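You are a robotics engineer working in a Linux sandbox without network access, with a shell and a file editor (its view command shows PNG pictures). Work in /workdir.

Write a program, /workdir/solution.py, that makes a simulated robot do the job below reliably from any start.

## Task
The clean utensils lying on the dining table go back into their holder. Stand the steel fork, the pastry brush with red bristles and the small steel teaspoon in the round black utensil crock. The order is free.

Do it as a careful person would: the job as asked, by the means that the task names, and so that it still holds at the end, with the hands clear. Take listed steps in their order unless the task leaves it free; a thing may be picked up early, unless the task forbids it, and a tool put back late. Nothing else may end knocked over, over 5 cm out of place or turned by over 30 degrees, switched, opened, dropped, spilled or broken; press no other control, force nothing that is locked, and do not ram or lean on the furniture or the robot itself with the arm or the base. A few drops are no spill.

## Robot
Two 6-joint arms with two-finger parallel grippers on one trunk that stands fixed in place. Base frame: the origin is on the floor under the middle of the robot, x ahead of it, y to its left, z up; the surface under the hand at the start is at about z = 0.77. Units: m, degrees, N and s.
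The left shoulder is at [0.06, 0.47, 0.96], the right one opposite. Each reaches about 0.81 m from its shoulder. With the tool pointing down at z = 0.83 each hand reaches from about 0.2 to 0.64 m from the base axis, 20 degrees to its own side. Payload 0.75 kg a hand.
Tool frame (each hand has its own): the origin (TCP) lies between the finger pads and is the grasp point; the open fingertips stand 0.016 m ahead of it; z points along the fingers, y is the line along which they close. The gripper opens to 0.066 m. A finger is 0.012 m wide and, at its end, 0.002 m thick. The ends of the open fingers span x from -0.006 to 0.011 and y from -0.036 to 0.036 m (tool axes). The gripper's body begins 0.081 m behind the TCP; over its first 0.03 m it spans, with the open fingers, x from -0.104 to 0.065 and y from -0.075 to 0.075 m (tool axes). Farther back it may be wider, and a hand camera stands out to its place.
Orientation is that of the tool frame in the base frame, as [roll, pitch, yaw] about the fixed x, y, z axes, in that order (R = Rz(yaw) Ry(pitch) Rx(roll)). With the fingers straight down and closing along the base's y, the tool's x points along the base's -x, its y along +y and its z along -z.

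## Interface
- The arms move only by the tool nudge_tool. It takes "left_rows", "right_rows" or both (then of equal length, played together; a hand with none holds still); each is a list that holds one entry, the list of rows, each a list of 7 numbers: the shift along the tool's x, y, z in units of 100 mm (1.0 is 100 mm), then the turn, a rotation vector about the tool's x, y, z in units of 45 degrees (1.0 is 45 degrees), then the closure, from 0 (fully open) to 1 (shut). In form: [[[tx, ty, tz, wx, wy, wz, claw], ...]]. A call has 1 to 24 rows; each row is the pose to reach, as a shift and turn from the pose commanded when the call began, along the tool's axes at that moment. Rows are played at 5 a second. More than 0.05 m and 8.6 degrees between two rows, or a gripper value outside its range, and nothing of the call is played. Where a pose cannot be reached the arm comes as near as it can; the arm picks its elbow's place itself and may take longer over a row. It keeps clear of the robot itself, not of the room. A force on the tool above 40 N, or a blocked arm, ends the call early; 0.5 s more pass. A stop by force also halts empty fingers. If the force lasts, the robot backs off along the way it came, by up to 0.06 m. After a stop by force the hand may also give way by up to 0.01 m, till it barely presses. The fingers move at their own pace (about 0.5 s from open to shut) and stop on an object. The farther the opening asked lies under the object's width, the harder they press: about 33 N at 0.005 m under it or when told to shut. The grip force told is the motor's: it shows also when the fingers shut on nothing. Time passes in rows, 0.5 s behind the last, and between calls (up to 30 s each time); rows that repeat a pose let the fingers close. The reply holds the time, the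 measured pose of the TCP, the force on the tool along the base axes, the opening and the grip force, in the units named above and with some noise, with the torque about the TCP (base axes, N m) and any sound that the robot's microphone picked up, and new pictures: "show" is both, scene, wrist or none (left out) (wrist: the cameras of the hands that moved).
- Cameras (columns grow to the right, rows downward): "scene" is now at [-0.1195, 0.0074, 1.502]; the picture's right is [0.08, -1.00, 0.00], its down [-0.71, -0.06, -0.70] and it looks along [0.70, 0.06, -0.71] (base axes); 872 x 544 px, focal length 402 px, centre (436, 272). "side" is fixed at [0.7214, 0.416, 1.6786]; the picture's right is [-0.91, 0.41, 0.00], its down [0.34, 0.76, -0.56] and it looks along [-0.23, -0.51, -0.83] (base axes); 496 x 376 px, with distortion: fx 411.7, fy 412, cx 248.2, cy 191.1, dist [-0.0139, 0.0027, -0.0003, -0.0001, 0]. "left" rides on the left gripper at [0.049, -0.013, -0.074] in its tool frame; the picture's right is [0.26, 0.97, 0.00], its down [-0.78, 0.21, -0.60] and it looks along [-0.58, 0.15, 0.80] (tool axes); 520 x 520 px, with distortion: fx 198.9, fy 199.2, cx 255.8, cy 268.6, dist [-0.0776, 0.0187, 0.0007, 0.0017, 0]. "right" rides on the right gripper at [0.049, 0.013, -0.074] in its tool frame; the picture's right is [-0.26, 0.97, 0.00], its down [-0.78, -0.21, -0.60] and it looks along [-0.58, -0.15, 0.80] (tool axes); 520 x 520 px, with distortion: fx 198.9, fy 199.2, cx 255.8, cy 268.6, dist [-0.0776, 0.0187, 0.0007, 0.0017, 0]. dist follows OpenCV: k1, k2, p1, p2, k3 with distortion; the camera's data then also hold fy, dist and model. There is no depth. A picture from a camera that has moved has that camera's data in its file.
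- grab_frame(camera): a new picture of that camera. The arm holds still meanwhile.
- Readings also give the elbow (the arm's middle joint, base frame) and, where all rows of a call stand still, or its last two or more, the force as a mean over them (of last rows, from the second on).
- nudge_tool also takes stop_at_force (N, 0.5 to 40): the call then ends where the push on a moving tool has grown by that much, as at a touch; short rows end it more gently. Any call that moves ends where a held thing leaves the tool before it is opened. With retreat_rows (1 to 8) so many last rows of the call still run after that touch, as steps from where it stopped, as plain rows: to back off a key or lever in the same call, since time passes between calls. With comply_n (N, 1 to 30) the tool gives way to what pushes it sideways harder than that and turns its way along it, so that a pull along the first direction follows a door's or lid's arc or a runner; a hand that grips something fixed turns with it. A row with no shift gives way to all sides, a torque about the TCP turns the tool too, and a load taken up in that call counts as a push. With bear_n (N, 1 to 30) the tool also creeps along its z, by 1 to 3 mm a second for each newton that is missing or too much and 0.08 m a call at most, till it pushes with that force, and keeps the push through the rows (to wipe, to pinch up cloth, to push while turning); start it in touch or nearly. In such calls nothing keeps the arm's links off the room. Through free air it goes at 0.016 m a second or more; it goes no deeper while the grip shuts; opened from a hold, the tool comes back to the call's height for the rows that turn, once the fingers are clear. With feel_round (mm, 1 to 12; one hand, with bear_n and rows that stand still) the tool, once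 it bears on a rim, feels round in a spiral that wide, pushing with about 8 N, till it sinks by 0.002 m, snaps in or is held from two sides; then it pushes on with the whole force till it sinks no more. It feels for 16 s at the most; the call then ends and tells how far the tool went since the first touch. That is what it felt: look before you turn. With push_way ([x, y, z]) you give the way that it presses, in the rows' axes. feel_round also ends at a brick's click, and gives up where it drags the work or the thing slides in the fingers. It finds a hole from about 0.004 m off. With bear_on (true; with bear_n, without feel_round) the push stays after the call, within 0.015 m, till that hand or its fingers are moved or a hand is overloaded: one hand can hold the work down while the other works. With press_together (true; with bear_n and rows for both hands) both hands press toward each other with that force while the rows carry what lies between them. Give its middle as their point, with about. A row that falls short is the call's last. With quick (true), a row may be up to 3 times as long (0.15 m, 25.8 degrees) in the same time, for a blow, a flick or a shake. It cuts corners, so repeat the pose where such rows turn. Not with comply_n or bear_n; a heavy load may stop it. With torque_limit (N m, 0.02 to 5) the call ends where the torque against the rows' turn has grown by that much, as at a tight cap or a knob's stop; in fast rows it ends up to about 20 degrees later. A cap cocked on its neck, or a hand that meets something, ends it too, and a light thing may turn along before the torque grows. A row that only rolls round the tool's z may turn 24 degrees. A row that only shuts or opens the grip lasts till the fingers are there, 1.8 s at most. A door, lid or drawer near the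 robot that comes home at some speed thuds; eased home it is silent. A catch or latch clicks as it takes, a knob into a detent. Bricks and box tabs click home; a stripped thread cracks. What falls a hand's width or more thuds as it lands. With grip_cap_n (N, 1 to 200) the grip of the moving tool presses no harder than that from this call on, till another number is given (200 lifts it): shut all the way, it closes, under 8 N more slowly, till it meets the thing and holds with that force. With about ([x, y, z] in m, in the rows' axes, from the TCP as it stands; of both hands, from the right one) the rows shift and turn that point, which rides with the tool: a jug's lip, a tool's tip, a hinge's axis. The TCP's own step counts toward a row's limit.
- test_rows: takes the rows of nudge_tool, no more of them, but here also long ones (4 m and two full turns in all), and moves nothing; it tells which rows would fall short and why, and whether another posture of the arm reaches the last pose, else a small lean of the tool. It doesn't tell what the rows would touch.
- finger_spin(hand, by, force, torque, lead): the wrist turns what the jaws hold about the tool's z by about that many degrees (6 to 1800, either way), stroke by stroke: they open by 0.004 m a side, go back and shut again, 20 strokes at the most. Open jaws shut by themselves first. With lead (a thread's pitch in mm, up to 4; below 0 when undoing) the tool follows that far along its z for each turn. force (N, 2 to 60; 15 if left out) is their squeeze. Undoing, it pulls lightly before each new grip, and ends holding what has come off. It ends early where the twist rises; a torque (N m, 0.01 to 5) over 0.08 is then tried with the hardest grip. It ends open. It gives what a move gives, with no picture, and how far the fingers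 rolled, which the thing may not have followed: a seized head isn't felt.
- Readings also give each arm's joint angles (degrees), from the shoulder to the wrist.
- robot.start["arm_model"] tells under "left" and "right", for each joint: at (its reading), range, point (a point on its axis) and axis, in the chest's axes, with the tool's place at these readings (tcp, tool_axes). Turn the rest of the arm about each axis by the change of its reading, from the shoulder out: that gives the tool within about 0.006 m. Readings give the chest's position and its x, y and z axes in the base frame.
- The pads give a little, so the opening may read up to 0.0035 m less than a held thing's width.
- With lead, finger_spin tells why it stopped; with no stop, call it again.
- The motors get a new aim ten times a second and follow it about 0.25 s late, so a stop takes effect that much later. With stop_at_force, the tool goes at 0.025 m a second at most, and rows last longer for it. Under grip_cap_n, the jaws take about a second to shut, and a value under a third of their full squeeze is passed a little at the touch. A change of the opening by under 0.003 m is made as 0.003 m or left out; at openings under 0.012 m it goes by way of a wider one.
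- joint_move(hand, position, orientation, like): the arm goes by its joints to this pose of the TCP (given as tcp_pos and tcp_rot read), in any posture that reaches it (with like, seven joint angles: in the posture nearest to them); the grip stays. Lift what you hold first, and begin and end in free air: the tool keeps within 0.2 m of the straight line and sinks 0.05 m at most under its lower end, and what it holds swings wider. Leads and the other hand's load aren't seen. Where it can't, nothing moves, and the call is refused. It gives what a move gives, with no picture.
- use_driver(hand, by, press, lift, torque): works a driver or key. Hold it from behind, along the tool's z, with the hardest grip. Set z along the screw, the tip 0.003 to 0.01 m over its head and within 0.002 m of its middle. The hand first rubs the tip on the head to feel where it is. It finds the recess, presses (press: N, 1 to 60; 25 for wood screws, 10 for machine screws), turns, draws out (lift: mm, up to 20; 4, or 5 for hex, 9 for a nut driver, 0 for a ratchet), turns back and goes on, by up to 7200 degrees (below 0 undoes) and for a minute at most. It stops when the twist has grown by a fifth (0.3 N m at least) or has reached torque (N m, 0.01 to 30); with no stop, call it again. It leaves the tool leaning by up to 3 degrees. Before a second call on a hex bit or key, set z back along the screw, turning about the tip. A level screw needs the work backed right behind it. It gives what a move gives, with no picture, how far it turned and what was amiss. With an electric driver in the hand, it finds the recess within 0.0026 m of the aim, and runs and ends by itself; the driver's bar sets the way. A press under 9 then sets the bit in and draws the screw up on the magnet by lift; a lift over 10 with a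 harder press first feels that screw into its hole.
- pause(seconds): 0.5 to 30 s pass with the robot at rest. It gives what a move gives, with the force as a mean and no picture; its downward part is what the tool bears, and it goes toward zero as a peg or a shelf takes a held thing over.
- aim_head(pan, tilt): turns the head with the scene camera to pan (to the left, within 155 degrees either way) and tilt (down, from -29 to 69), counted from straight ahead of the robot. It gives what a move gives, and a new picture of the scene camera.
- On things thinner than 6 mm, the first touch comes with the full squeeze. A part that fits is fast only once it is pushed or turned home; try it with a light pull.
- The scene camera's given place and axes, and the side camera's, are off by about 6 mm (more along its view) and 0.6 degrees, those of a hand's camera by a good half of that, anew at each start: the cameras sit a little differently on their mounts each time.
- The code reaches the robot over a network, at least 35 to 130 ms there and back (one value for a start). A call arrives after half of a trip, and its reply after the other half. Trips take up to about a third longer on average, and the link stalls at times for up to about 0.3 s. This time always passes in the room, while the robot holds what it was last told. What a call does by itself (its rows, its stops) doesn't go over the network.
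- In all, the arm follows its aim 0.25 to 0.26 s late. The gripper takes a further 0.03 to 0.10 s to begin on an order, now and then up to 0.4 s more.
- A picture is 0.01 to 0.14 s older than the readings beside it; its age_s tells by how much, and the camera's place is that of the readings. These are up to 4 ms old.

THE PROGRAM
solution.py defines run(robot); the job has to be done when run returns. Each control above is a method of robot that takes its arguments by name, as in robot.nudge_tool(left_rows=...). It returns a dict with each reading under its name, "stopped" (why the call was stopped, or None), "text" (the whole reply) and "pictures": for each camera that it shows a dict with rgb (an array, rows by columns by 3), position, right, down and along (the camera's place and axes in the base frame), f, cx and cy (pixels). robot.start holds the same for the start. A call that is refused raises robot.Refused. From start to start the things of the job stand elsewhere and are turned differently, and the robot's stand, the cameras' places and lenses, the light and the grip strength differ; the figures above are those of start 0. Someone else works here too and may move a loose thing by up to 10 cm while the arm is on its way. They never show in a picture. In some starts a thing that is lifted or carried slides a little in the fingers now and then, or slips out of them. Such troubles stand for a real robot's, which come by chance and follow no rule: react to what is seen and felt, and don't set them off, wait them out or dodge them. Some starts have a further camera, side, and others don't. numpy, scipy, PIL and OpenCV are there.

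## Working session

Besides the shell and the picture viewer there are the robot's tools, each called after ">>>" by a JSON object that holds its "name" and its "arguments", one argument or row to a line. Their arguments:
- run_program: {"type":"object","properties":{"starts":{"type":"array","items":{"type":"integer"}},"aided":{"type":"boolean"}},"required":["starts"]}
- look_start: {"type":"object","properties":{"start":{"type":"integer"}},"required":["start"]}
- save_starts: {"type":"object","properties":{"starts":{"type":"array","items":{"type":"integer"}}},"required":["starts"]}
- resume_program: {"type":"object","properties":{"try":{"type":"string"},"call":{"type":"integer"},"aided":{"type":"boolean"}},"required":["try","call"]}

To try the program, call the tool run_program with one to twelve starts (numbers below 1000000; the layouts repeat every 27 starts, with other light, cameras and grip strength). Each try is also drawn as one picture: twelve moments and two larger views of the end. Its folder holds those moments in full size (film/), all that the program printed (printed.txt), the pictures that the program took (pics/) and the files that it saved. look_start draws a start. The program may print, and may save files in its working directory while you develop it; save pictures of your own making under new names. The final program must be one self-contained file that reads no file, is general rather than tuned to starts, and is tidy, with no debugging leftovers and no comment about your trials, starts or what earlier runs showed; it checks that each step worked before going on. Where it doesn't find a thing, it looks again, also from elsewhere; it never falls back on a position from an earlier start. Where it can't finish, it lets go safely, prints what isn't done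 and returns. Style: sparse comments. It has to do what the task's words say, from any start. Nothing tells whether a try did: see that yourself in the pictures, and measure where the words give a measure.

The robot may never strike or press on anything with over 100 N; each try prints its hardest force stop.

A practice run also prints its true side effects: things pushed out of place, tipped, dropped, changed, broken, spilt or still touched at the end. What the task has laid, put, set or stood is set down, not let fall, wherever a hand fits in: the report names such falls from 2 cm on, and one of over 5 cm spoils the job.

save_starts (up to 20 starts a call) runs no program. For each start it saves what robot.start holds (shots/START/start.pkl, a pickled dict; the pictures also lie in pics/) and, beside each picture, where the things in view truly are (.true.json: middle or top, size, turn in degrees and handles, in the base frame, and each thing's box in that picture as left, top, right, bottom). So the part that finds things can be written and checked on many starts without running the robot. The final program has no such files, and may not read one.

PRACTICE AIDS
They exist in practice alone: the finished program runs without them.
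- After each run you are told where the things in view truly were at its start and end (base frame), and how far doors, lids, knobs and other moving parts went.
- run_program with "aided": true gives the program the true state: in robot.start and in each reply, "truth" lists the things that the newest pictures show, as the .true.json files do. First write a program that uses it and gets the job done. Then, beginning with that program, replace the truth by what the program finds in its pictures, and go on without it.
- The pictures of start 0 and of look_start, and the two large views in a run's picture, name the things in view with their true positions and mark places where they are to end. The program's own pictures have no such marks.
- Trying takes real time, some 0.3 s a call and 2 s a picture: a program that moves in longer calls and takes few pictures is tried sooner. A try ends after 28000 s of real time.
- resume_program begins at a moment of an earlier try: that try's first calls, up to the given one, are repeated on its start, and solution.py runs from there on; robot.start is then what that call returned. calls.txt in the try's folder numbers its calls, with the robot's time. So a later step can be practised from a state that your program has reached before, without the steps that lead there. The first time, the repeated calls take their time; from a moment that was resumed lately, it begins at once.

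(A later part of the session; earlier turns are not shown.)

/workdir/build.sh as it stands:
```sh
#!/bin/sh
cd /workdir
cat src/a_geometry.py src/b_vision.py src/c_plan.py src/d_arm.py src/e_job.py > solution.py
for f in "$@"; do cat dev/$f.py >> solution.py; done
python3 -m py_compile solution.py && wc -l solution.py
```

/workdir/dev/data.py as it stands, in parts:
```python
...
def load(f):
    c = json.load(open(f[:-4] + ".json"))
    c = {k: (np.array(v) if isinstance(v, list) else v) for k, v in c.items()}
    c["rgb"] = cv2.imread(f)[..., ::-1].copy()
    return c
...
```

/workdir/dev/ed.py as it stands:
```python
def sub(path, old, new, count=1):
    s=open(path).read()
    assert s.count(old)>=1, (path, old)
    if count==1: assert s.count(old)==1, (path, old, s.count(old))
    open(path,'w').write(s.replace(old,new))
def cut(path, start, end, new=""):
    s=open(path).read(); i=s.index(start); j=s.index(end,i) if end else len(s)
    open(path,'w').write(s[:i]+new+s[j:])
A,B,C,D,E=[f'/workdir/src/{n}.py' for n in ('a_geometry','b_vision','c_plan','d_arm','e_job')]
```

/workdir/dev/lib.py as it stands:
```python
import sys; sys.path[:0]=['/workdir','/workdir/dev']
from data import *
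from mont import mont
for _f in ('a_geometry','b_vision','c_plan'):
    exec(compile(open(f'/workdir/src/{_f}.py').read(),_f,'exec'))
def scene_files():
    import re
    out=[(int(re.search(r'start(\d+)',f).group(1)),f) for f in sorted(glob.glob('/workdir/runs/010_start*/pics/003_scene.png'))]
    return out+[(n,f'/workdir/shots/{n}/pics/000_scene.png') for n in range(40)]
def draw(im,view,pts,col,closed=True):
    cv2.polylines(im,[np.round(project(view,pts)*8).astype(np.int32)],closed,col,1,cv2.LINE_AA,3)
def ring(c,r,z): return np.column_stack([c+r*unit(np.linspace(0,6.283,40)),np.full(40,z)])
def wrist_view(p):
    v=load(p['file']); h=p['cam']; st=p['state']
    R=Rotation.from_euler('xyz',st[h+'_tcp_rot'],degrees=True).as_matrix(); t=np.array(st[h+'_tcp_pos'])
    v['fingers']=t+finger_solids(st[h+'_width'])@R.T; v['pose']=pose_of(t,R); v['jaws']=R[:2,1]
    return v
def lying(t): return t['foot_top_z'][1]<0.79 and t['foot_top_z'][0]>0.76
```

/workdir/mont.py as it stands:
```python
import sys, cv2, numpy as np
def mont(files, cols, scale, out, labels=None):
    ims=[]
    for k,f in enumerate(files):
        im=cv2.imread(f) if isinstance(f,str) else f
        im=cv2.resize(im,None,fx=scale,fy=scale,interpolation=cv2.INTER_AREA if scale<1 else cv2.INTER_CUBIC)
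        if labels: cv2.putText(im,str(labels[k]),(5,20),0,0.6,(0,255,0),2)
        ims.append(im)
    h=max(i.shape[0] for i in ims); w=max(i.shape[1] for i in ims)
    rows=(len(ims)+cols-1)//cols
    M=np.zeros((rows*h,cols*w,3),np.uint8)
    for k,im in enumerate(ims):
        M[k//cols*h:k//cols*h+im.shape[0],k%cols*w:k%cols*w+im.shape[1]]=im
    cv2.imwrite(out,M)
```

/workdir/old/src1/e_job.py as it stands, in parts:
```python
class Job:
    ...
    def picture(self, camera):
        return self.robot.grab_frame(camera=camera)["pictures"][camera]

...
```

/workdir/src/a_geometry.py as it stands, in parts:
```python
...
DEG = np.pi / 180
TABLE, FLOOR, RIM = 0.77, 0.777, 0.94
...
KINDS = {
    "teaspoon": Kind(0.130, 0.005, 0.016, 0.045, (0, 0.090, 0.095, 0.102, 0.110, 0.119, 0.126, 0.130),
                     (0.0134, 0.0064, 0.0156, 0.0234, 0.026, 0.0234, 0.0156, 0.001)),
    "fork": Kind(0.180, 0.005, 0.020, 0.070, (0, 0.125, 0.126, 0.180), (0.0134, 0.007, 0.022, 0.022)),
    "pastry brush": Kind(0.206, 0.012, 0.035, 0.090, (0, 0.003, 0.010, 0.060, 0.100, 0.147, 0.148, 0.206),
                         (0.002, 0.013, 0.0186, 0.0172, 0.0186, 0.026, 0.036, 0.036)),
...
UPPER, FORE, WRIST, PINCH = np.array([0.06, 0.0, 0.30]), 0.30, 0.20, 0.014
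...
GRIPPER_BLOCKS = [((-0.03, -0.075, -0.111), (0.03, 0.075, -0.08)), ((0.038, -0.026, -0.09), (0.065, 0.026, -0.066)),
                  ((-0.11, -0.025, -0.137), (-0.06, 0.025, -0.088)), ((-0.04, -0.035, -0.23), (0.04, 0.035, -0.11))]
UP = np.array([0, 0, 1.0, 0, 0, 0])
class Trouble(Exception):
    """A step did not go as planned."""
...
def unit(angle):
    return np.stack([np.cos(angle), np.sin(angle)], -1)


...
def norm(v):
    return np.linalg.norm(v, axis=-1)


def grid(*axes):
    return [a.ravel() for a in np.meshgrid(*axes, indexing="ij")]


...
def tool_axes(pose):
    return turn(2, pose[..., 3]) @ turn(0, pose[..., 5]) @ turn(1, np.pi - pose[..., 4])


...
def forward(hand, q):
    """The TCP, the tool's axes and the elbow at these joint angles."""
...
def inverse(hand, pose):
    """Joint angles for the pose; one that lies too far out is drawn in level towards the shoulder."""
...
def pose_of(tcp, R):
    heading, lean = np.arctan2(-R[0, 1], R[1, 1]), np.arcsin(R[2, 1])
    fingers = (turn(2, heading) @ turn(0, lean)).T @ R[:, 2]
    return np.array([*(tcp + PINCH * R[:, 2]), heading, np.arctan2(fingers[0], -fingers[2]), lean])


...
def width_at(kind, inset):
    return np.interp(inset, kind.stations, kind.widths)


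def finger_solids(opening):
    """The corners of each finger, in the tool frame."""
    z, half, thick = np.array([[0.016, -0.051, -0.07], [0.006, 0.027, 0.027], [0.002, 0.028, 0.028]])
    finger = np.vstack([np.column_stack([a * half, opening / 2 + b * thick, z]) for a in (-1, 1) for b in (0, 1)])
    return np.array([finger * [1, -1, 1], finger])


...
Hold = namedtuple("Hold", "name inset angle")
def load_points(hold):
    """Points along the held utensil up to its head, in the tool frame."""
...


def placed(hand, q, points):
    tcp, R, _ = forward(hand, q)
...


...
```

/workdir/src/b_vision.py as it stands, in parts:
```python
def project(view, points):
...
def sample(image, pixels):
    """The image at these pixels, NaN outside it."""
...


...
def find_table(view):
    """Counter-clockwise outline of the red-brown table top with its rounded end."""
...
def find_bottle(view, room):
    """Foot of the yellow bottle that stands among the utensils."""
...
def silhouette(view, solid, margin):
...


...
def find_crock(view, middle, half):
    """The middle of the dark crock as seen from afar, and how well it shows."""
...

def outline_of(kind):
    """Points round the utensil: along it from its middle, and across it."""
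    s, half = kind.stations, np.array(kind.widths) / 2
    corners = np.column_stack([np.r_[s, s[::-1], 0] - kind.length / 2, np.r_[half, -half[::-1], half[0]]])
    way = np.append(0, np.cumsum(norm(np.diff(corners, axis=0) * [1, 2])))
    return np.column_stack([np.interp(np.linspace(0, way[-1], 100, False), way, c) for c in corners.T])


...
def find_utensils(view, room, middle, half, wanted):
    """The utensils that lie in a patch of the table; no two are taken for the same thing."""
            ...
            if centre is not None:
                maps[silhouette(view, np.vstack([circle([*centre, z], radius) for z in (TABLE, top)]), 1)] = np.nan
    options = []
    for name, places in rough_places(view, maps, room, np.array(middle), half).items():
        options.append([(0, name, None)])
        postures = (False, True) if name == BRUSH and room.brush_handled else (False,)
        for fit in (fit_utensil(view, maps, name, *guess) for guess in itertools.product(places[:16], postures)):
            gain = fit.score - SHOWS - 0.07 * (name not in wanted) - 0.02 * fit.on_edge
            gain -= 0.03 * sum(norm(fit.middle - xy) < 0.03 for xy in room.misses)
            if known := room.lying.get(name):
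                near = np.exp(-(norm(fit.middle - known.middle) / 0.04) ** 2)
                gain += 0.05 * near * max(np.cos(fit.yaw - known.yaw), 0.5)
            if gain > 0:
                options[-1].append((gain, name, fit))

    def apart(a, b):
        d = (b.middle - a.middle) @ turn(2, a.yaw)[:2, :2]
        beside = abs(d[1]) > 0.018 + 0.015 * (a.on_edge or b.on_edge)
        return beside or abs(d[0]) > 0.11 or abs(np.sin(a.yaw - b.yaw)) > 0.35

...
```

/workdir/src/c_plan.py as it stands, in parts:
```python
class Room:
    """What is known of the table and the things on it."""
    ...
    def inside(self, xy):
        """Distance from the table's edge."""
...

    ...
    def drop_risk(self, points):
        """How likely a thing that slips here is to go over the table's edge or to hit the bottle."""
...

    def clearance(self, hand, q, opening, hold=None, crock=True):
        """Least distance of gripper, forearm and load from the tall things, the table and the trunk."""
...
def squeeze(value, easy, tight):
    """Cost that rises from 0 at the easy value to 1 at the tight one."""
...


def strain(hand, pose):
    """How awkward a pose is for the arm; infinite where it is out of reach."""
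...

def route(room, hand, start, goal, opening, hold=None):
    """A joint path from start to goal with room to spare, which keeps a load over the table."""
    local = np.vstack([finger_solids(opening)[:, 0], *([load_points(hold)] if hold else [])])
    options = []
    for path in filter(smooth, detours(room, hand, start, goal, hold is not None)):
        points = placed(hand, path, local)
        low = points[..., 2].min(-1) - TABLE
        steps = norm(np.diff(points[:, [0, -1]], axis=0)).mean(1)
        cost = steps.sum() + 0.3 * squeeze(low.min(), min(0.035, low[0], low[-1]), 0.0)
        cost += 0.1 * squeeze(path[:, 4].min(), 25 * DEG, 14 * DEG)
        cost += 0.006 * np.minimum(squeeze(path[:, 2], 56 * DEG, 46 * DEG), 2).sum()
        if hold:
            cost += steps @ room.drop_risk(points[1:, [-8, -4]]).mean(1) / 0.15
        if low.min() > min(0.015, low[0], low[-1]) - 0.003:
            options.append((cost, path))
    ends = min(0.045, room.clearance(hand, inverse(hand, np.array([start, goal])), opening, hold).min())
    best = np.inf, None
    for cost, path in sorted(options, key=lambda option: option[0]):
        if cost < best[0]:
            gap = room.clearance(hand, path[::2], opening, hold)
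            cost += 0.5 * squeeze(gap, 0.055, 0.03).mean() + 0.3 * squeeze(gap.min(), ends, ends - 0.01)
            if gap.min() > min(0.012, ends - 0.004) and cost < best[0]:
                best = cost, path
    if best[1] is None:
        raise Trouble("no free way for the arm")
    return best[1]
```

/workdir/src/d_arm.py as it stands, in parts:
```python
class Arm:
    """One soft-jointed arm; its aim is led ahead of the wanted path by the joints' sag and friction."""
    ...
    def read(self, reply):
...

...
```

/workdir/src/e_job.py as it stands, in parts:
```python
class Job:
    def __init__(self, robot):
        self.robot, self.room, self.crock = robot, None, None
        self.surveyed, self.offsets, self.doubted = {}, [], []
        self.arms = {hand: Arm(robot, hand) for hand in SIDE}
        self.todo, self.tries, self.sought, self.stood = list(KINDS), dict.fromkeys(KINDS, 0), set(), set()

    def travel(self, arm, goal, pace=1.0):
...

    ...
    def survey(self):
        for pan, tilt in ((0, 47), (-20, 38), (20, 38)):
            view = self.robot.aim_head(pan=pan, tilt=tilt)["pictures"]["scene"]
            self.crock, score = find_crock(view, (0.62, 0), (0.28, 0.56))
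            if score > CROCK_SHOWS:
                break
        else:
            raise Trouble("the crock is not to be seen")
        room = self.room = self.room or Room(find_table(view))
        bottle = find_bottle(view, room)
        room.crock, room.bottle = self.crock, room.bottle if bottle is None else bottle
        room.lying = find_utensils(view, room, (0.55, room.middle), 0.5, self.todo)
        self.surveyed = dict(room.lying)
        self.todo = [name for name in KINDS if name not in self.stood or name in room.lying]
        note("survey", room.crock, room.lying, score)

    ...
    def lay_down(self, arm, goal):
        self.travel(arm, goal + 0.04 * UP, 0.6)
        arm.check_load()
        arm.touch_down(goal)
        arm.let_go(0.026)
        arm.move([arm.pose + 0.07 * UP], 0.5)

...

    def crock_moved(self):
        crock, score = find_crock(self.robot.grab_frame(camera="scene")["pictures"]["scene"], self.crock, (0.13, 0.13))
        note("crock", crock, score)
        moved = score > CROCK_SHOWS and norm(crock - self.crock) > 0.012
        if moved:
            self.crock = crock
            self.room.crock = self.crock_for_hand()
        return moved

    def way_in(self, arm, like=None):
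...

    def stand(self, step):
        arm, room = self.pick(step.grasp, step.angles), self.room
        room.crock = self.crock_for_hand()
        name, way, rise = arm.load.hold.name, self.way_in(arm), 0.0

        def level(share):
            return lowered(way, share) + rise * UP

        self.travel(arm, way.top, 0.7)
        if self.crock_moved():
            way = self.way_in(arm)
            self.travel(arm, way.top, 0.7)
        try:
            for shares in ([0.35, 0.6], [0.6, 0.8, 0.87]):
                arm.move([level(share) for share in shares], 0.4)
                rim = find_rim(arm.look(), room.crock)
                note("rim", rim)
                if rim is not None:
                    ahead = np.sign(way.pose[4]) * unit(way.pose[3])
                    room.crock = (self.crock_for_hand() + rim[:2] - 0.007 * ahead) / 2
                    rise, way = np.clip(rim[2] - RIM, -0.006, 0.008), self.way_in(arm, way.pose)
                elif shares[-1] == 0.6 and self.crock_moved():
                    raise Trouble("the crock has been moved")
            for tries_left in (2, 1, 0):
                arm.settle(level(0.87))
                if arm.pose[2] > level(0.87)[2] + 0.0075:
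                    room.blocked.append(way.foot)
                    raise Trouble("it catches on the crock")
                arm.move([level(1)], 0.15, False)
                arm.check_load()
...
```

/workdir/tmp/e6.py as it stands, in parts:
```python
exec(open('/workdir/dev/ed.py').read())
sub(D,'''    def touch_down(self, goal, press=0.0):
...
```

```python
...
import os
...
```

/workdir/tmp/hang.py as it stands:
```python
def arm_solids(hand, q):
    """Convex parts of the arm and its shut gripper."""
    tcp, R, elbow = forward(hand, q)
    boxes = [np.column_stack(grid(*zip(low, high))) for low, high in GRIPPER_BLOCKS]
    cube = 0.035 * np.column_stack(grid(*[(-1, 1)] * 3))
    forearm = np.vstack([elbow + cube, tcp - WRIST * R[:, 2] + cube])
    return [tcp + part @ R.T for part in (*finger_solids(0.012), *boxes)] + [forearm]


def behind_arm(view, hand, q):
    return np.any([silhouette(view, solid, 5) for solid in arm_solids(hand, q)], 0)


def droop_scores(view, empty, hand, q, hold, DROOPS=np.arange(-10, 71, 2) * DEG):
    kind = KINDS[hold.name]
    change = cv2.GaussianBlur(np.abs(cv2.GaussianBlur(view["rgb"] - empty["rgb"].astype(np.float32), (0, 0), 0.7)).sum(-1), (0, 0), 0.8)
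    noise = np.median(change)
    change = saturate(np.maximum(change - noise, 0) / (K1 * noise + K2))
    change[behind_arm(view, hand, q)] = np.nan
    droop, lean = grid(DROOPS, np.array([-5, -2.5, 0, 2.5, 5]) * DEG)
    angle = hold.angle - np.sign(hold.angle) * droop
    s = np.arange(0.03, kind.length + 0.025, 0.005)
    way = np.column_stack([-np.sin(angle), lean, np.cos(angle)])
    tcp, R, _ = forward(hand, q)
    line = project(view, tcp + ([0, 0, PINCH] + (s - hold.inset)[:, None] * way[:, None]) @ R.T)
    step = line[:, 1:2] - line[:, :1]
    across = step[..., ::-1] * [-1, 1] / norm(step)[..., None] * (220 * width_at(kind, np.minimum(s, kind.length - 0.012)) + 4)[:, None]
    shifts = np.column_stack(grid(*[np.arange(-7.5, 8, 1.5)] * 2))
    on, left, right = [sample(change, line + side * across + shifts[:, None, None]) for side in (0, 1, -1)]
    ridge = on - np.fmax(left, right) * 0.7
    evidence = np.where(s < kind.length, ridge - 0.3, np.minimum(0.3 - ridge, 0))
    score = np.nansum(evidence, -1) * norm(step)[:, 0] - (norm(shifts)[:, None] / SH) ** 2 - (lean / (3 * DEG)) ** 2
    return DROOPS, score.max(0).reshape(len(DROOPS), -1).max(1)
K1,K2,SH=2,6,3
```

View /workdir/tmp/m.png

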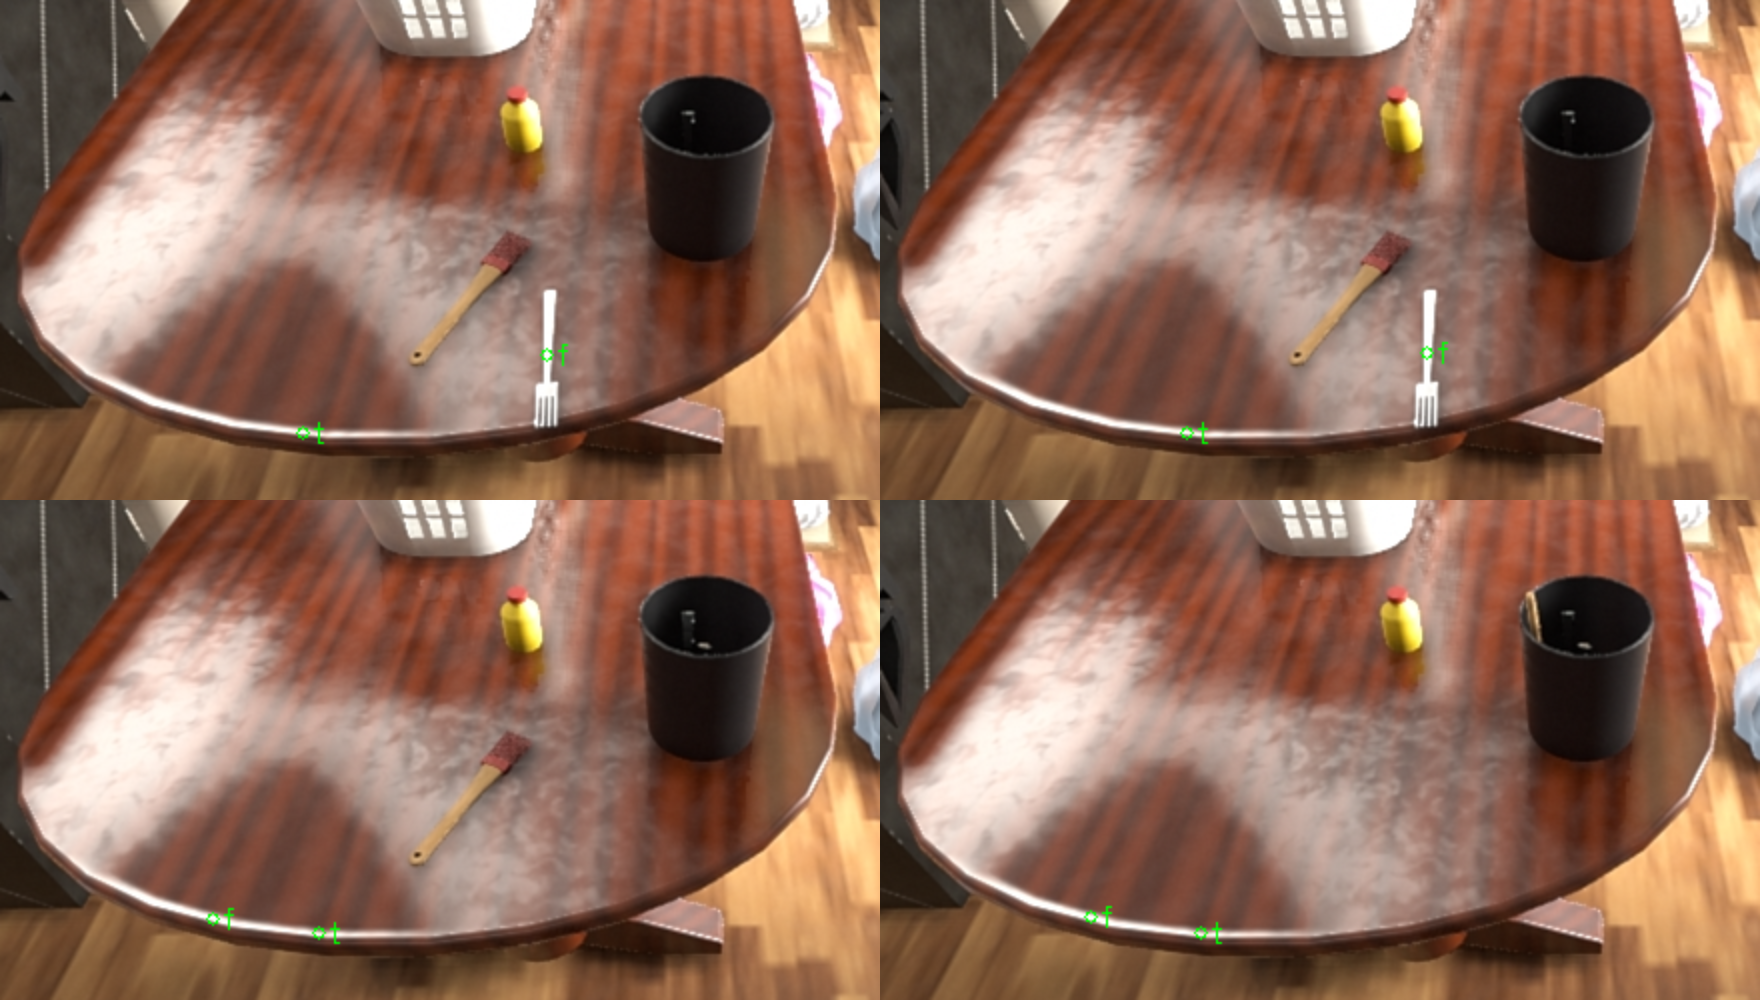

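```bash
cd /workdir && python3 - <<'E'
exec(open('/workdir/dev/ed.py').read())
sub(B,'''def outline_of(kind):''','''def arm_solids(hand, q):
    """The corners of the convex parts of a shut gripper and its forearm."""
    tcp, R, elbow = forward(hand, q)
    boxes = [np.column_stack(grid(*zip(low, high))) for low, high in GRIPPER_BLOCKS]
    cube = 0.03 * np.column_stack(grid(*[(-1, 1)] * 3))
    forearm = np.vstack([elbow + cube, tcp - WRIST * R[:, 2] + cube])
    return [tcp + part @ R.T for part in (*finger_solids(0.012), *boxes)] + [forearm]


def find_droop(view, before, hand, q, hold):
    """How far the held utensil has plainly turned in the fingers, by what is new in the head camera's picture."""
    kind, (tcp, R, _) = KINDS[hold.name], forward(hand, q)
    change = np.abs(cv2.GaussianBlur(view["rgb"] - before["rgb"].astype(np.float32), (0, 0), 0.7)).sum(-1)
    noise = np.median(change)
    change = cv2.GaussianBlur(change, (0, 0), 0.8)
    for solid in arm_solids(hand, q):
        change[silhouette(view, solid, 5)] = np.nan

    droop, lean = grid(np.arange(-30, 71, 2) * DEG, np.linspace(-5, 5, 5) * DEG)
    angle, s = hold.angle - np.sign(hold.angle) * droop, np.arange(0.03, kind.length + 0.025, 0.005)
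    way = np.column_stack([-np.sin(angle), lean, np.cos(angle)])
    line = project(view, tcp + ([0, 0, PINCH] + (s - hold.inset)[:, None] * way[:, None]) @ R.T)
    step, shifts = line[:, 1:2] - line[:, :1], np.column_stack(grid(*[np.arange(-7.5, 8, 1.5)] * 2))
    reach = 4 + 220 * width_at(kind, np.minimum(s, kind.length - 0.012))
    across = step[..., ::-1] * [-1, 1] / norm(step)[..., None] * reach[:, None]
    on, left, right = [sample(change, line + side * across + shifts[:, None, None]) for side in (0, 1, -1)]
    beside = np.maximum(left, right)
    ridge = np.maximum(on - beside, 0) / (on + beside + noise) - 0.2
    scores = np.nansum(np.where(s < kind.length, ridge, -np.maximum(ridge, 0)), -1) * norm(step)[:, 0]
    scores = (scores - (norm(shifts)[:, None] / 3) ** 2).max(0) - (lean / (3 * DEG)) ** 2
    straight = scores[np.abs(droop) < 7 * DEG].max()
    note("droop", droop[scores.argmax()] / DEG, scores.max(), straight)
    return droop[scores.argmax()] * (scores.max() > max(straight, 2) + 6)


def outline_of(kind):''')
E
cat > tmp/hang_t.py <<'E'
exec(open('/workdir/dev/lib.py').read())
import time
N=[]
def note(*a): N.append(a)
O=pickle.load(open('tmp/droop.pkl','rb'))
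res=[]
t0=time.time()
for o in O:
    v,e=load(o['file']),load(o['back'])
    hold=Hold(**o['hold'])
    d=find_droop(v,e,o['hand'],o['q'],hold); _,est,best,st=N[-1]
    # pretend that the hold was believed to be 28 degrees less drooped
    d2=find_droop(v,e,o['hand'],o['q'],hold._replace(angle=hold.angle+np.sign(hold.angle)*28*DEG))
    tcp,R,_=forward(o['hand'],o['q'])
    ray=tcp-v['position']; side=abs(ray@R[:,1])/norm(ray)
    res.append(dict(o,d=d/DEG,d2=d2/DEG,est=est,best=best,gain=best-st,side=side,b2=N[-1][2:]))
print((time.time()-t0)/len(O)/2)
pickle.dump(res,open('tmp/hang.pkl','wb'))
def show(o): print(o['run'][5:],o['n'],o['hold']['name'][:4],'a%.0f'%(o['hold']['angle']/DEG),'droop %.0f ang2 %.0f d %.0f est %.0f best %.0f gain %.0f side %.2f d2 %.0f'%(o['droop'],o['ang2'],o['d'],o['est'],o['best'],o['gain'],o['side'],o['d2']),np.round(o['b2']))
print('acted'); [show(o) for o in res if o['d']]
print('largest gain'); [show(o) for o in sorted(res,key=lambda o:-o['gain'])[:8]]
for a,b in ((0,.2),(.2,.3),(.3,.4),(.4,.5),(.5,.6),(.6,.7),(.7,1)):
    g=[o for o in res if a<=o['side']<b]; f=[o for o in g if o['d2']]
    print(a,b,len(g),'found %.2f'%(len(f)/len(g)),np.percentile([o['d2']-28-o['droop'] for o in f] or [0],[0,10,50,90,100]).round())
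print('missed'); [show(o) for o in res if o['side']>.45 and not o['d2']]
E
python3 tmp/hang_t.py
```

```text
0.08142307302020244
acted
030_start277 99 fork a-65 droop 11 ang2 14 d 10 est 10 best 49 gain 7 side 0.87 d2 38 [49. -9.]
030_start284 82 fork a60 droop 9 ang2 12 d 12 est 12 best 40 gain 6 side 0.77 d2 40 [40. -6.]
largest gain
031_start319 47 teas a55 droop 3 ang2 12 d -0 est -30 best 5 gain 11 side 0.60 d2 -0 [6. 6.]
030_start277 99 fork a-65 droop 11 ang2 14 d 10 est 10 best 49 gain 7 side 0.87 d2 38 [49. -9.]
030_start284 82 fork a60 droop 9 ang2 12 d 12 est 12 best 40 gain 6 side 0.77 d2 40 [40. -6.]
055_start710 83 fork a75 droop 9 ang2 -2 d 0 est 10 best 39 gain 5 side 0.90 d2 38 [39. -7.]
030_start275 199 past a70 droop -1 ang2 4 d -0 est -22 best 11 gain 5 side 0.05 d2 0 [11. 11.]
055_start707 169 past a75 droop -3 ang2 0 d -0 est -14 best 10 gain 4 side 0.30 d2 0 [10. 10.]
039_start575 124 fork a75 droop 9 ang2 -2 d 0 est 10 best 20 gain 4 side 0.87 d2 38 [20. -5.]
040_start70012 118 fork a75 droop 7 ang2 8 d 0 est 10 best 48 gain 4 side 0.87 d2 38 [48. -8.]
0 0.2 83 found 0.00 [0. 0. 0. 0. 0.]
0.2 0.3 27 found 0.07 [-4. -4. -3. -3. -3.]
0.3 0.4 18 found 0.33 [-8. -4.  1.  5.  9.]
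0.4 0.5 12 found 0.67 [-9. -8.  1.  5.  7.]
0.5 0.6 8 found 0.75 [-7. -7. -4. -1.  1.]
0.6 0.7 17 found 0.94 [-14.  -6.   0.   3.   4.]
0.7 1 137 found 0.99 [-7. -3.  0.  3. 13.]
missed
030_start280 69 fork a-65 droop 1 ang2 -0 d -0 est -4 best 11 gain 0 side 0.48 d2 0 [11.  6.]
030_start284 53 teas a54 droop 1 ang2 9 d -0 est -10 best 26 gain 0 side 0.57 d2 0 [26. 22.]
031_start305 41 teas a60 droop 3 ang2 -2 d 0 est 2 best 1 gain 0 side 0.82 d2 0 [ 1. -4.]
031_start319 47 teas a55 droop 3 ang2 12 d -0 est -30 best 5 gain 11 side 0.60 d2 -0 [6. 6.]
038_start338 126 past a75 droop 0 ang2 2 d -0 est -4 best 6 gain 0 side 0.58 d2 0 [ 6. -2.]
038_start565 106 fork a-75 droop -6 ang2 2 d -0 est -12 best 24 gain 1 side 0.47 d2 0 [24. 21.]
040_start70007 88 teas a70 droop -4 ang2 3 d -0 est -6 best 17 gain 0 side 0.74 d2 0 [17. 12.]
```

```bash
cd /workdir && python3 - <<'E'
exec(open('/workdir/dev/ed.py').read())
sub(B,"(scores.max() > max(straight, 2) + 6)","(scores.max() > max(straight, 5) + 6)")
sub(B,'''def find_droop(''','''def side_on(view, pose):
    """How squarely the camera faces the plane between the jaws, from 0 to 1."""
    ray = pose[..., :3] - view["position"]
    return np.abs(np.sum(ray * tool_axes(pose)[..., 1], -1)) / norm(ray)


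def find_droop(''')
sub(B,'''            gain -= 0.03 * sum(norm(fit.middle - xy) < 0.03 for xy in room.misses)
''','''            gain -= 0.03 * sum(norm(fit.middle - xy) < 0.03 for xy in room.misses)
            # A gleam along the table's bevel looks much like steel.
            gain -= 0.1 * (room.inside(fit.middle + [[0.05], [-0.05]] * unit(fit.yaw)).max() < 0.02)
''')
sub(C,'''def route(room''','''def route(room''')
s=open(C).read()
s=s.rstrip('\n')+'''


def showing(room, view, hand, start, goal, hold):
    """A pose on the way to the goal, turned if need be, in which the camera sees how the load hangs."""
    way = np.array([pose_of(*forward(hand, q)[:2]) for q in route(room, hand, start, goal, 0.02, hold)[::-3]])
    way[:, 2] = np.maximum(way[:, 2], TABLE + 0.13)
    k, turned = grid(np.arange(len(way)), np.arange(-60, 61, 15) * DEG)
    pose = way[k] + np.outer(turned, [0, 0, 0, 1, 0, 0])
    q = inverse(hand, pose)
    cost = squeeze(side_on(view, pose), 0.68, 0.55) + np.abs(turned) / (45 * DEG) + 0.5 * k / len(way)
    cost += strain(hand, pose) + squeeze(room.clearance(hand, q, 0.02, hold), 0.05, 0.025)
    cost += 2 * room.drop_risk(placed(hand, q, load_points(hold))[:, [0, 4]]).mean(1)
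    return pose[cost.argmin()]


'''
open(C,'w').write(s)
sub(E,'''        self.robot, self.room, self.crock = robot, None, None
''','''        self.robot, self.view, self.room, self.crock = robot, None, None, None
''')
sub(E,'''        room = self.room = self.room or Room(find_table(view))
''','''        self.view, self.room = view, self.room or Room(find_table(view))
        room = self.room
''')
sub(E,'''find_utensils(view, room, (0.55, room.middle), 0.5, self.todo)''','''find_utensils(view, room, (0.55, room.middle), 0.5, KINDS.keys() - self.stood)''')
sub(E,'''        self.travel(arm, goal + 0.04 * UP, 0.6)
''','''        lowest = placed(arm.hand, inverse(arm.hand, goal), load_points(arm.load.hold))[:, 2].min()
        self.travel(arm, goal + (0.04 + max(TABLE - lowest, 0)) * UP, 0.6)
''')
sub(E,'''    def crock_moved(self):
        crock, score = find_crock(self.robot.grab_frame(camera="scene")["pictures"]["scene"], self.crock, (0.13, 0.13))
''','''    def head_view(self):
        return self.robot.grab_frame(camera="scene")["pictures"]["scene"]

    def load_turned(self, arm, view):
        """Correct the hold if the utensil is seen to have turned in the fingers."""
        hold = arm.load.hold
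        droop = find_droop(view, self.view, arm.hand, arm.q, hold) if side_on(view, arm.pose) > 0.4 else 0
        arm.load = arm.load._replace(hold=hold._replace(angle=hold.angle - np.sign(hold.angle) * droop))
        return droop != 0

    def crock_moved(self, view):
        crock, score = find_crock(view, self.crock, (0.13, 0.13))
''')
sub(E,'''    def stand(self, step):
''','''    def bring_over(self, arm):
        """Carry the utensil over the crock, seeing how it hangs and that the crock is still there."""
        way = self.way_in(arm)
        if side_on(self.view, way.top) < 0.6:
            self.travel(arm, showing(self.room, self.view, arm.hand, arm.pose, way.top, arm.load.hold), 0.7)
            if self.load_turned(arm, self.head_view()):
                way = self.way_in(arm)
        for _ in range(4):
            self.travel(arm, way.top, 0.7)
            view = self.head_view()
            if not (self.crock_moved(view) or self.load_turned(arm, view)):
                return way
            way = self.way_in(arm)
        raise Trouble("it keeps turning in the fingers")

    def stand(self, step):
''')
sub(E,"arm.load.hold.name, self.way_in(arm), 0.0","arm.load.hold.name, self.bring_over(arm), 0.0")
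sub(E,'''        self.travel(arm, way.top, 0.7)
        if self.crock_moved():
            way = self.way_in(arm)
            self.travel(arm, way.top, 0.7)
''','')
sub(E,"and self.crock_moved():","and self.crock_moved(self.head_view()):")
E
sed -i 's/^for _f in/def note(*a): pass\nfor _f in/' dev/lib.py; python3 tmp/ghost.py; tail -c 300 src/c_plan.py; head -c 200 src/d_arm.py; python3 -c "
import pickle,sys
exec(open('/workdir/dev/lib.py').read())
R=pickle.load(open('/workdir/dev/rooms.pkl','rb')); print(type(R),len(R)); r=R[0] if isinstance(R,list) else next(iter(R.values())); print(type(r), r if not hasattr(r,'__dict__') else r.__dict__.keys())
" | cut -c1-600
```

```text
['3', '3.6'] {'teaspoon': (array([0.666, 0.27 ]), 52, np.float64(0.528)), 'fork': (array([0.394, 0.135]), 185, np.float64(0.593))}
['14', '33.4'] {'teaspoon': (array([0.625, 0.342]), 52, np.float64(0.473)), 'fork': (array([0.395, 0.135]), 185, np.float64(0.591))}
['39', '83.2'] {'teaspoon': (array([0.462, 0.059]), 16, np.float64(0.537)), 'fork': (array([0.395, 0.135]), 185, np.float64(0.591))}
['69', '147.6'] {'fork': (array([0.394, 0.135]), 185, np.float64(0.593))}
['74', '162.0'] {'fork': (array([0.395, 0.135]), 185, np.float64(0.591))}
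['79', '176.6'] {'fork': (array([0.395, 0.135]), 185, np.float64(0.591))}
['84', '191.4'] {'fork': (array([0.395, 0.135]), 185, np.float64(0.592))}
['111', '241.5'] {}
['116', '259.7'] {'pastry brush': (array([0.479, 0.229]), 334, np.float64(0.417))}
['262', '695.4'] {}
ueeze(side_on(view, pose), 0.68, 0.55) + np.abs(turned) / (45 * DEG) + 0.5 * k / len(way)
    cost += strain(hand, pose) + squeeze(room.clearance(hand, q, 0.02, hold), 0.05, 0.025)
    cost += 2 * room.drop_risk(placed(hand, q, load_points(hold))[:, [0, 4]]).mean(1)
    return pose[cost.argmin()]




class Arm:
    """One soft-jointed arm; its aim is led ahead of the wanted path by the joints' sag and friction."""

    def __init__(self, robot, hand):
        self.robot, self.hand = robot, hand
<class 'dict'> 27
<class 'tuple'> (array([[ 1.1       ,  0.30285066],
       [ 1.01157355,  0.30285066],
       [ 0.9231471 ,  0.30285066],
       [ 0.83472065,  0.30285066],
       [ 0.7462942 ,  0.30285066],
       [ 0.65786775,  0.30285066],
       [ 0.62036716,  0.30008586],
       [ 0.58327743,  0.29182178],
       [ 0.54700492,  0.27814893],
       [ 0.51194706,  0.25921715],
       [ 0.47848793,  0.23523383],
       [ 0.44699412,  0.20646175],
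       [ 0.41781069,  0.17321613],
       [ 0.39125738,  0.13586124],
       [ 0.3676251 ,  0.09480633],
       [ 0.34717278,  0.05050121],
       [ 0.3301245 ,  0.0034313 ],
       [ 0.31666705, -0.0458877 ],
       [ 0.30694786, -0.09691544],
       [ 0.30107343, -0.14909284],
       [ 0.2991081 , -0.20184824],
       [ 0.30107343, -0.25460364],
       [ 0.30694786, -0.30678104],
       [ 0.31666705, -0.35780877],
       [ 0.3301245 , -0.40712777],
       [ 0.34717278, -0.45419768],
       [ 0.3676251 , -0.4985028 ],
       [ 0.39125738, -0.53955771],
       [ 0.41781069, -0.57691261],
       [ 0.44699412, -0.61015822],
       [ 0.47848793, -0.6389303 ],
       [ 0.51194706, -0.66291362],
       [ 0.54700492, -0.68184541],
       [ 0.58327743, -0.69551825],
       [ 0.62036716, -0.70378234],
       [ 0.65786775, -0.70654713],
       [ 0.7462942 , -0.70654713],
       [ 0.83472065, -0.70654713],
       [ 0.9231471 , -0.70654713],
       [ 1.01157355, -0.70654713],
       [ 1.1       , -0.70654713]]), array([0.77383338, 0.03874125]))
```

```bash
cd /workdir && python3 - <<'E'
s=open('/workdir/src/c_plan.py').read().rstrip('\n')+'\n'
open('/workdir/src/c_plan.py','w').write(s)
E
cat > tmp/show_t.py <<'E'
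exec(open('/workdir/dev/lib.py').read())
import time
O=[o for o in pickle.load(open('tmp/droop.pkl','rb')) if int(o['run'][5:8])>=36]
cache={}; out=[]
def length(h,p): return norm(np.diff(forward(h,p)[0],axis=0)).sum()
for o in O:
    v=load(o['back'])
    if side_on(v,o['pose'])>=0.6: continue
    L=cache.get(o['run']) or pickle.load(open(o['run']+'/log.pkl','rb')); cache={o['run']:L}
    h=o['hand']
    for e in L[:o['n']-1][::-1]:
        if 'left_tcp_pos' not in e['reply']: continue
        q0=np.delete(e['reply'][h+'_joint angles'],2)*DEG
        if 'travel' not in e['where']: break
    start=pose_of(*forward(h,q0)[:2])
    if start[2]>0.85: continue
    room=Room(find_table(v)); room.crock=find_crock(v,(0.62,0),(0.28,0.56))[0]; room.bottle=find_bottle(v,room)
    hold=Hold(**o['hold']); top=[e['data']['release'][0]['top'] for e in L[:o['n']-1] if 'release' in e.get('data',{})][-1]
    t=time.time()
    try:
        p0=route(room,h,start,top,0.012,hold); t=time.time()
        s=showing(room,v,h,start,top,hold); t=time.time()-t
        a,b=route(room,h,start,s,0.012,hold),route(room,h,s,top,0.012,hold)
    except Trouble as ex: print(o['run'],ex); continue
    q=inverse(h,s); tcp,R,_=forward(h,q); m=np.any([silhouette(v,x,5) for x in arm_solids(h,q)],0)
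    px=project(v,tcp+load_points(hold)@R.T).astype(int); vis=1-m[px[:,1],px[:,0]].mean()
    risk=lambda p: norm(np.diff(forward(h,p)[0],axis=0))@room.drop_risk(placed(h,p,load_points(hold))[1:,[0,4]]).mean(1)
    jl=lambda p: np.abs(np.diff(p,axis=0)).max(1).sum()/DEG
    out.append((side_on(v,s),vis,length(h,a)+length(h,b)-length(h,p0),jl(a)+jl(b)-jl(p0),risk(a)+risk(b)-risk(p0),risk(p0),min(room.clearance(h,x,0.012,hold).min() for x in (a,b))-room.clearance(h,p0,0.012,hold).min(),s[2],norm(s[:2]-room.crock),t))
out=np.array(out); print(len(out)); np.set_printoptions(suppress=True,linewidth=150)
print('side vis dlen djoint drisk risk dclear z dist time'); print(np.percentile(out,[0,5,25,50,75,95,100],axis=0).round(3))
E
python3 tmp/show_t.py
```

```text
85
side vis dlen djoint drisk risk dclear z dist time
[[  0.476   0.     -0.118 -57.056  -0.066   0.     -0.002   0.9     0.006   0.138]
 [  0.589   0.5    -0.064 -22.719  -0.017   0.      0.      0.9     0.043   0.152]
 [  0.639   0.625   0.009   1.681  -0.      0.      0.      0.9     0.104   0.174]
 [  0.674   0.75    0.023  13.181   0.      0.002   0.      0.941   0.21    0.205]
 [  0.771   0.75    0.091 141.035   0.006   0.022   0.      1.126   0.274   0.241]
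 [  0.825   0.75    0.235 330.305   0.034   0.079   0.003   1.178   0.345   0.304]
 [  0.902   0.875   0.413 402.335   0.097   0.111   0.009   1.2     0.447   0.457]]
```

```bash
cd /workdir && sed -i 's/^    out.append((side_on/    if jl(a)+jl(b)-jl(p0)>100: print(o["run"][5:],h,"p0",round(jl(p0)),"a",round(jl(a)),"b",round(jl(b)),np.round(q0\/DEG),np.round(q\/DEG),np.round(p0[-1]\/DEG),np.round(s[:3],2),"near",round(np.abs(p0-q).max(1).min()\/DEG))\n    out.append((side_on/' tmp/show_t.py && python3 tmp/show_t.py | head -30
```

```text
036_start556 right p0 130 a 117 b 239 [62. 58. 47. -1. 40.  2.] [ 12.  20.  76.  62.  29. 112.] [  30.   36.   56.  -63.   39. -110.] [ 0.67 -0.25  1.12] near 110
036_start558 left p0 180 a 135 b 168 [ 56.  31.  97. -32.  50. -86.] [ 38.  26.  59.  58.  40. -61.] [ 60.  45.  31. -59.  57.  60.] [ 0.51 -0.02  1.17] near 90
038_start348 right p0 168 a 162 b 269 [ 60.  50.  62. -14.  41.  27.] [ 17.  17.  68.  48.  40. 128.] [  40.   42.   34.  -56.   62. -121.] [ 0.62 -0.19  1.18] near 101
038_start558 left p0 217 a 100 b 306 [ 49.  33.  93. -32.  48.  85.] [ 35.  34.  51.  52.  48. 149.] [  58.   38.   44.  -58.   47. -119.] [ 0.54 -0.01  1.12] near 77
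038_start564 right p0 264 a 99 b 325 [ 61.  54.  51. -16.  62.  52.] [ 16.  20.  65.  36.  48. 135.] [  27.   45.   31.  -10.   48. -168.] [ 0.62 -0.21  1.13] near 83
038_start566 right p0 117 a 240 b 255 [ 49.  24. 105.   9.  38. -28.] [ 19.   6.  84.  39.  38. 135.] [  40.    9.   84.  -53.   46. -116.] [ 0.56 -0.21  1.15] near 162
038_start568 right p0 214 a 196 b 322 [ 57.  39.  82. -12.  29.  20.] [ 10.  20.  58.  25.  67. 142.] [  23.   41.   31.  -17.   69. -156.] [ 0.61 -0.29  1.12] near 123
038_start569 right p0 209 a 95 b 280 [ 59.  50.  61. -25.  57.  66.] [ 14.  15.  71.  41.  28. 137.] [  32.   45.   31.  -56.   53. -123.] [ 0.65 -0.25  1.2 ] near 71
038_start570 right p0 130 a 182 b 260 [54. 50. 61.  4. 40. -6.] [ 12.   9.  82.  51.  33. 124.] [  33.   12.   82.  -63.   41. -108.] [ 0.61 -0.26  1.17] near 130
039_start576 right p0 220 a 115 b 306 [ 59.  50.  58. -17.  59.  54.] [ 15.  23.  58.  33.  51. 140.] [  30.   45.   31.  -31.   55. -144.] [ 0.64 -0.22  1.14] near 86
040_start70002 right p0 124 a 171 b 103 [ 51.  30.  96.   8.  42. 156.] [ 36.  11.  84.  18.  31. -12.] [ 51.  42.  31. -48.  67.  54.] [ 0.52 -0.1   1.1 ] near 66
040_start70002 left p0 180 a 135 b 169 [ 56.  31.  97. -32.  51. -86.] [ 38.  26.  60.  57.  40. -61.] [ 61.  45.  31. -59.  57.  60.] [ 0.5  -0.02  1.17] near 90
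040_start70004 right p0 121 a 218 b 305 [ 53.  55.  53.  17.  40. -30.] [ 24.  18.  59.  16.  69. 154.] [  38.   40.   31.  -28.   84. -133.] [ 0.55 -0.19  1.13] near 184
040_start70005 right p0 183 a 183 b 335 [58. 53. 55.  0. 47. -1.] [ 13.  24.  54.  23.  54. 151.] [  23.   43.   31.  -16.   56. -161.] [ 0.66 -0.27  1.14] near 152
040_start70008 right p0 153 a 171 b 269 [59. 50. 60. -9. 46. 20.] [ 21.  11.  77.  47.  30. 136.] [  43.   45.   31.  -65.   67. -114.] [ 0.59 -0.18  1.18] near 116
040_start70010 right p0 115 a 251 b 263 [ 49.  24. 106.   8.  37. -26.] [ 22.   5.  85.  29.  33. 147.] [  42.   13.   79.  -55.   53. -112.] [ 0.57 -0.21  1.15] near 173
040_start70011 right p0 181 a 130 b 192 [ 41.  50.  57. -15.  77. -75.] [ 15.  22.  71.  83.  33. -85.] [ 38.  45.  39. -77.  52.  78.] [ 0.65 -0.19  1.18] near 98
040_start70012 right p0 173 a 185 b 302 [55. 48. 64. -4. 49. 12.] [ 10.  25.  59.  33.  48. 140.] [  26.   41.   37.  -33.   54. -140.] [ 0.67 -0.27  1.12] near 128
049_start557 right p0 180 a 194 b 333 [56. 37. 84. -1. 41.  2.] [ 24.  22.  57.  19.  50. 156.] [  34.   44.   31.  -21.   56. -154.] [ 0.61 -0.17  1.14] near 154
055_start324 right p0 179 a 130 b 192 [ 40.  51.  56. -15.  78. -74.] [ 15.  21.  72.  83.  33. -86.] [ 38.  43.  42. -79.  51.  80.] [ 0.65 -0.2   1.18] near 99
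055_start567 right p0 180 a 131 b 193 [ 40.  50.  56. -15.  78. -74.] [ 14.  22.  71.  84.  34. -87.] [ 38.  45.  41. -79.  51.  79.] [ 0.66 -0.2   1.18] near 99
055_start575 right p0 160 a 143 b 238 [ 62.  54.  58. -20.  39.  34.] [ 26.  14.  81.  62.  27. 113.] [  44.   38.   55.  -65.   40. -107.] [ 0.58 -0.12  1.14] near 82
055_start70012 right p0 251 a 81 b 302 [ 51.  48.  60. -16.  75. 102.] [ 13.  13.  77.  23.  32. 153.] [  29.   42.   31.  -46.   64. -129.] [ 0.64 -0.29  1.14] near 51
055_start706 right p0 245 a 99 b 314 [ 67.  54.  55. -38.  69.  94.] [ 18.  19.  58.  15.  69. 155.] [  33.   40.   31.  -28.   84. -133.] [ 0.58 -0.24  1.12] near 61
055_start710 right p0 121 a 172 b 256 [56. 52. 61.  2. 32. -4.] [ 28.  16.  81.  55.  29. 131.] [  44.   35.   58.  -65.   40. -108.] [ 0.57 -0.11  1.11] near 135
85
side vis dlen djoint drisk risk dclear z dist time
[[  0.476   0.     -0.118 -57.056  -0.066   0.     -0.002   0.9     0.006   0.127]
 [  0.589   0.5    -0.064 -22.719  -0.017   0.      0.      0.9     0.043   0.147]
 [  0.639   0.625   0.009   1.681  -0.      0.      0.      0.9     0.104   0.164]
```

```bash
cd /workdir && python3 - <<'E'
exec(open('/workdir/dev/ed.py').read())
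cut(C,'def showing(',None,'''def showing(room, view, hand, start, goal, hold):
    """A pose on the way to the goal, turned if need be, in which the camera sees how the load hangs."""
    path = route(room, hand, start, goal, 0.02, hold)
    way = np.array([pose_of(*forward(hand, q)[:2]) for q in path[::-2]])
    way[:, 2] = np.maximum(way[:, 2], TABLE + 0.13)
    k, turned = grid(np.arange(len(way)), np.arange(-75, 76, 15) * DEG)
    pose = way[k] + np.outer(turned, [0, 0, 0, 1, 0, 0])
    q = inverse(hand, pose)
    detour = norm(q - path[0]) + norm(path[-1] - q) - norm(path[-1] - path[0])
    cost = squeeze(side_on(view, pose), 0.68, 0.53) + detour / (60 * DEG) + 0.5 * k / len(way)
    cost += strain(hand, pose) + squeeze(room.clearance(hand, q, 0.02, hold), 0.05, 0.025)
    cost += 2 * room.drop_risk(placed(hand, q, load_points(hold))[:, [0, 4]]).mean(1)
    return pose[cost.argmin()]
''')
E
python3 tmp/show_t.py | tail -22
```

```text
85
side vis dlen djoint drisk risk dclear z dist time
[[  0.509   0.     -0.082 -56.788  -0.054   0.     -0.      0.9     0.006   0.135]
 [  0.555   0.125  -0.041 -24.45   -0.018   0.      0.      0.9     0.117   0.143]
 [  0.604   0.625   0.001  -0.     -0.      0.      0.      0.9     0.212   0.164]
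 [  0.638   0.625   0.013   1.642   0.001   0.002   0.      0.9     0.256   0.188]
 [  0.671   0.75    0.022  12.53    0.009   0.022   0.      0.9     0.311   0.221]
 [  0.707   0.75    0.113  60.749   0.043   0.079   0.004   1.133   0.405   0.272]
 [  0.855   0.75    0.185  90.913   0.066   0.111   0.007   1.2     0.512   0.386]]
```

```bash
cd /workdir && cat > dev/weak.py <<'E'


_play = Arm.play


def _weak_play(self, aims, **options):
    if self.opening == 0 and not getattr(self, "capped", False):
        options["grip_cap_n"], self.capped = 13, True
    return _play(self, aims, **options)


Arm.play = _weak_play
E
./build.sh harness
```

```text
1534 solution.py
```

>>> {"name": "run_program", "arguments": {
  "starts": [820,822,297],
  "aided": true
}}

```text
start 820: the program ran to its end; ended at 214 s after 105 calls; force stops 0; side effects: none; picture: runs/059_start820/film.png
truly, at the start (base frame, m): teaspoon middle [0.479, 0.272, 0.772], turned 56.0 degrees; utensil crock middle [0.529, -0.232, 0.855], turned -11.0 degrees; pastry brush middle [0.558, 0.084, 0.776], turned 64.0 degrees; fork middle [0.437, -0.064, 0.772], turned 10.0 degrees
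truly, at the end (base frame, m): teaspoon middle [0.538, -0.272, 0.836], turned 101.0 degrees; utensil crock middle [0.529, -0.232, 0.855], turned -11.0 degrees; pastry brush middle [0.497, -0.206, 0.874], turned -45.0 degrees; fork middle [0.569, -0.206, 0.862], turned 179.0 degrees
teaspoon: stopped in row 10 (left hand): the held thing left the tool
The teaspoon, the fork and the pastry brush are in the crock.

start 822: the program ran to its end; ended at 323 s after 154 calls; force stops 0; side effects: none; picture: runs/059_start822/film.png
truly, at the start (base frame, m): teaspoon middle [0.686, 0.251, 0.772], turned 55.0 degrees; utensil crock middle [0.613, -0.056, 0.855], turned 168.0 degrees; pastry brush middle [0.49, 0.214, 0.776], turned -27.0 degrees; fork middle [0.41, 0.118, 0.772], turned -176.0 degrees
truly, at the end (base frame, m): teaspoon middle [0.648, -0.035, 0.836], turned -156.0 degrees; utensil crock middle [0.613, -0.056, 0.855], turned 168.0 degrees; pastry brush middle [0.596, -0.013, 0.875], turned -78.0 degrees; fork middle [0.569, -0.056, 0.861], turned -12.0 degrees
teaspoon: stopped in row 9 (left hand): the held thing left the tool
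teaspoon: stopped in row 8 (left hand): the held thing left the tool
The teaspoon, the fork and the pastry brush are in the crock.

start 297: the program ran to its end; ended at 313 s after 150 calls; force stops 0; side effects: none; picture: runs/059_start297/film.png
truly, at the start (base frame, m): teaspoon middle [0.548, 0.199, 0.772], turned 177.0 degrees; utensil crock middle [0.749, -0.179, 0.855], turned 138.0 degrees; pastry brush middle [0.493, 0.031, 0.776], turned 8.0 degrees; fork middle [0.585, -0.17, 0.772], turned -93.0 degrees
truly, at the end (base frame, m): teaspoon middle [0.726, -0.207, 0.838], turned 36.0 degrees; utensil crock middle [0.749, -0.179, 0.855], turned 138.0 degrees; pastry brush middle [0.753, -0.231, 0.876], turned 54.0 degrees; fork middle [0.705, -0.155, 0.863], turned -1.0 degrees
teaspoon: it is no longer there
The teaspoon, the fork and the pastry brush are in the crock.
```

```bash
cd /workdir && grep -H "# droop" runs/059_*/trace.txt | cut -c10-; ./build.sh weak harness
```

```text
start297/trace.txt:# droop 4.0000 16.3118 16.3118
start297/trace.txt:# droop 42.0000 0.7217 0.0000
start297/trace.txt:# droop 0.0000 40.2846 40.2846
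start820/trace.txt:# droop 0.0000 23.2045 23.2045
start820/trace.txt:# droop -4.0000 39.6248 39.6248
start820/trace.txt:# droop 2.0000 32.7735 32.7735
start820/trace.txt:# droop -8.0000 0.0000 0.0000
start822/trace.txt:# droop 0.0000 18.9277 18.9277
start822/trace.txt:# droop 6.0000 10.5766 10.5766
start822/trace.txt:# droop 2.0000 38.7718 38.7718
start822/trace.txt:# droop -4.0000 42.2259 42.2259
1546 solution.py
```

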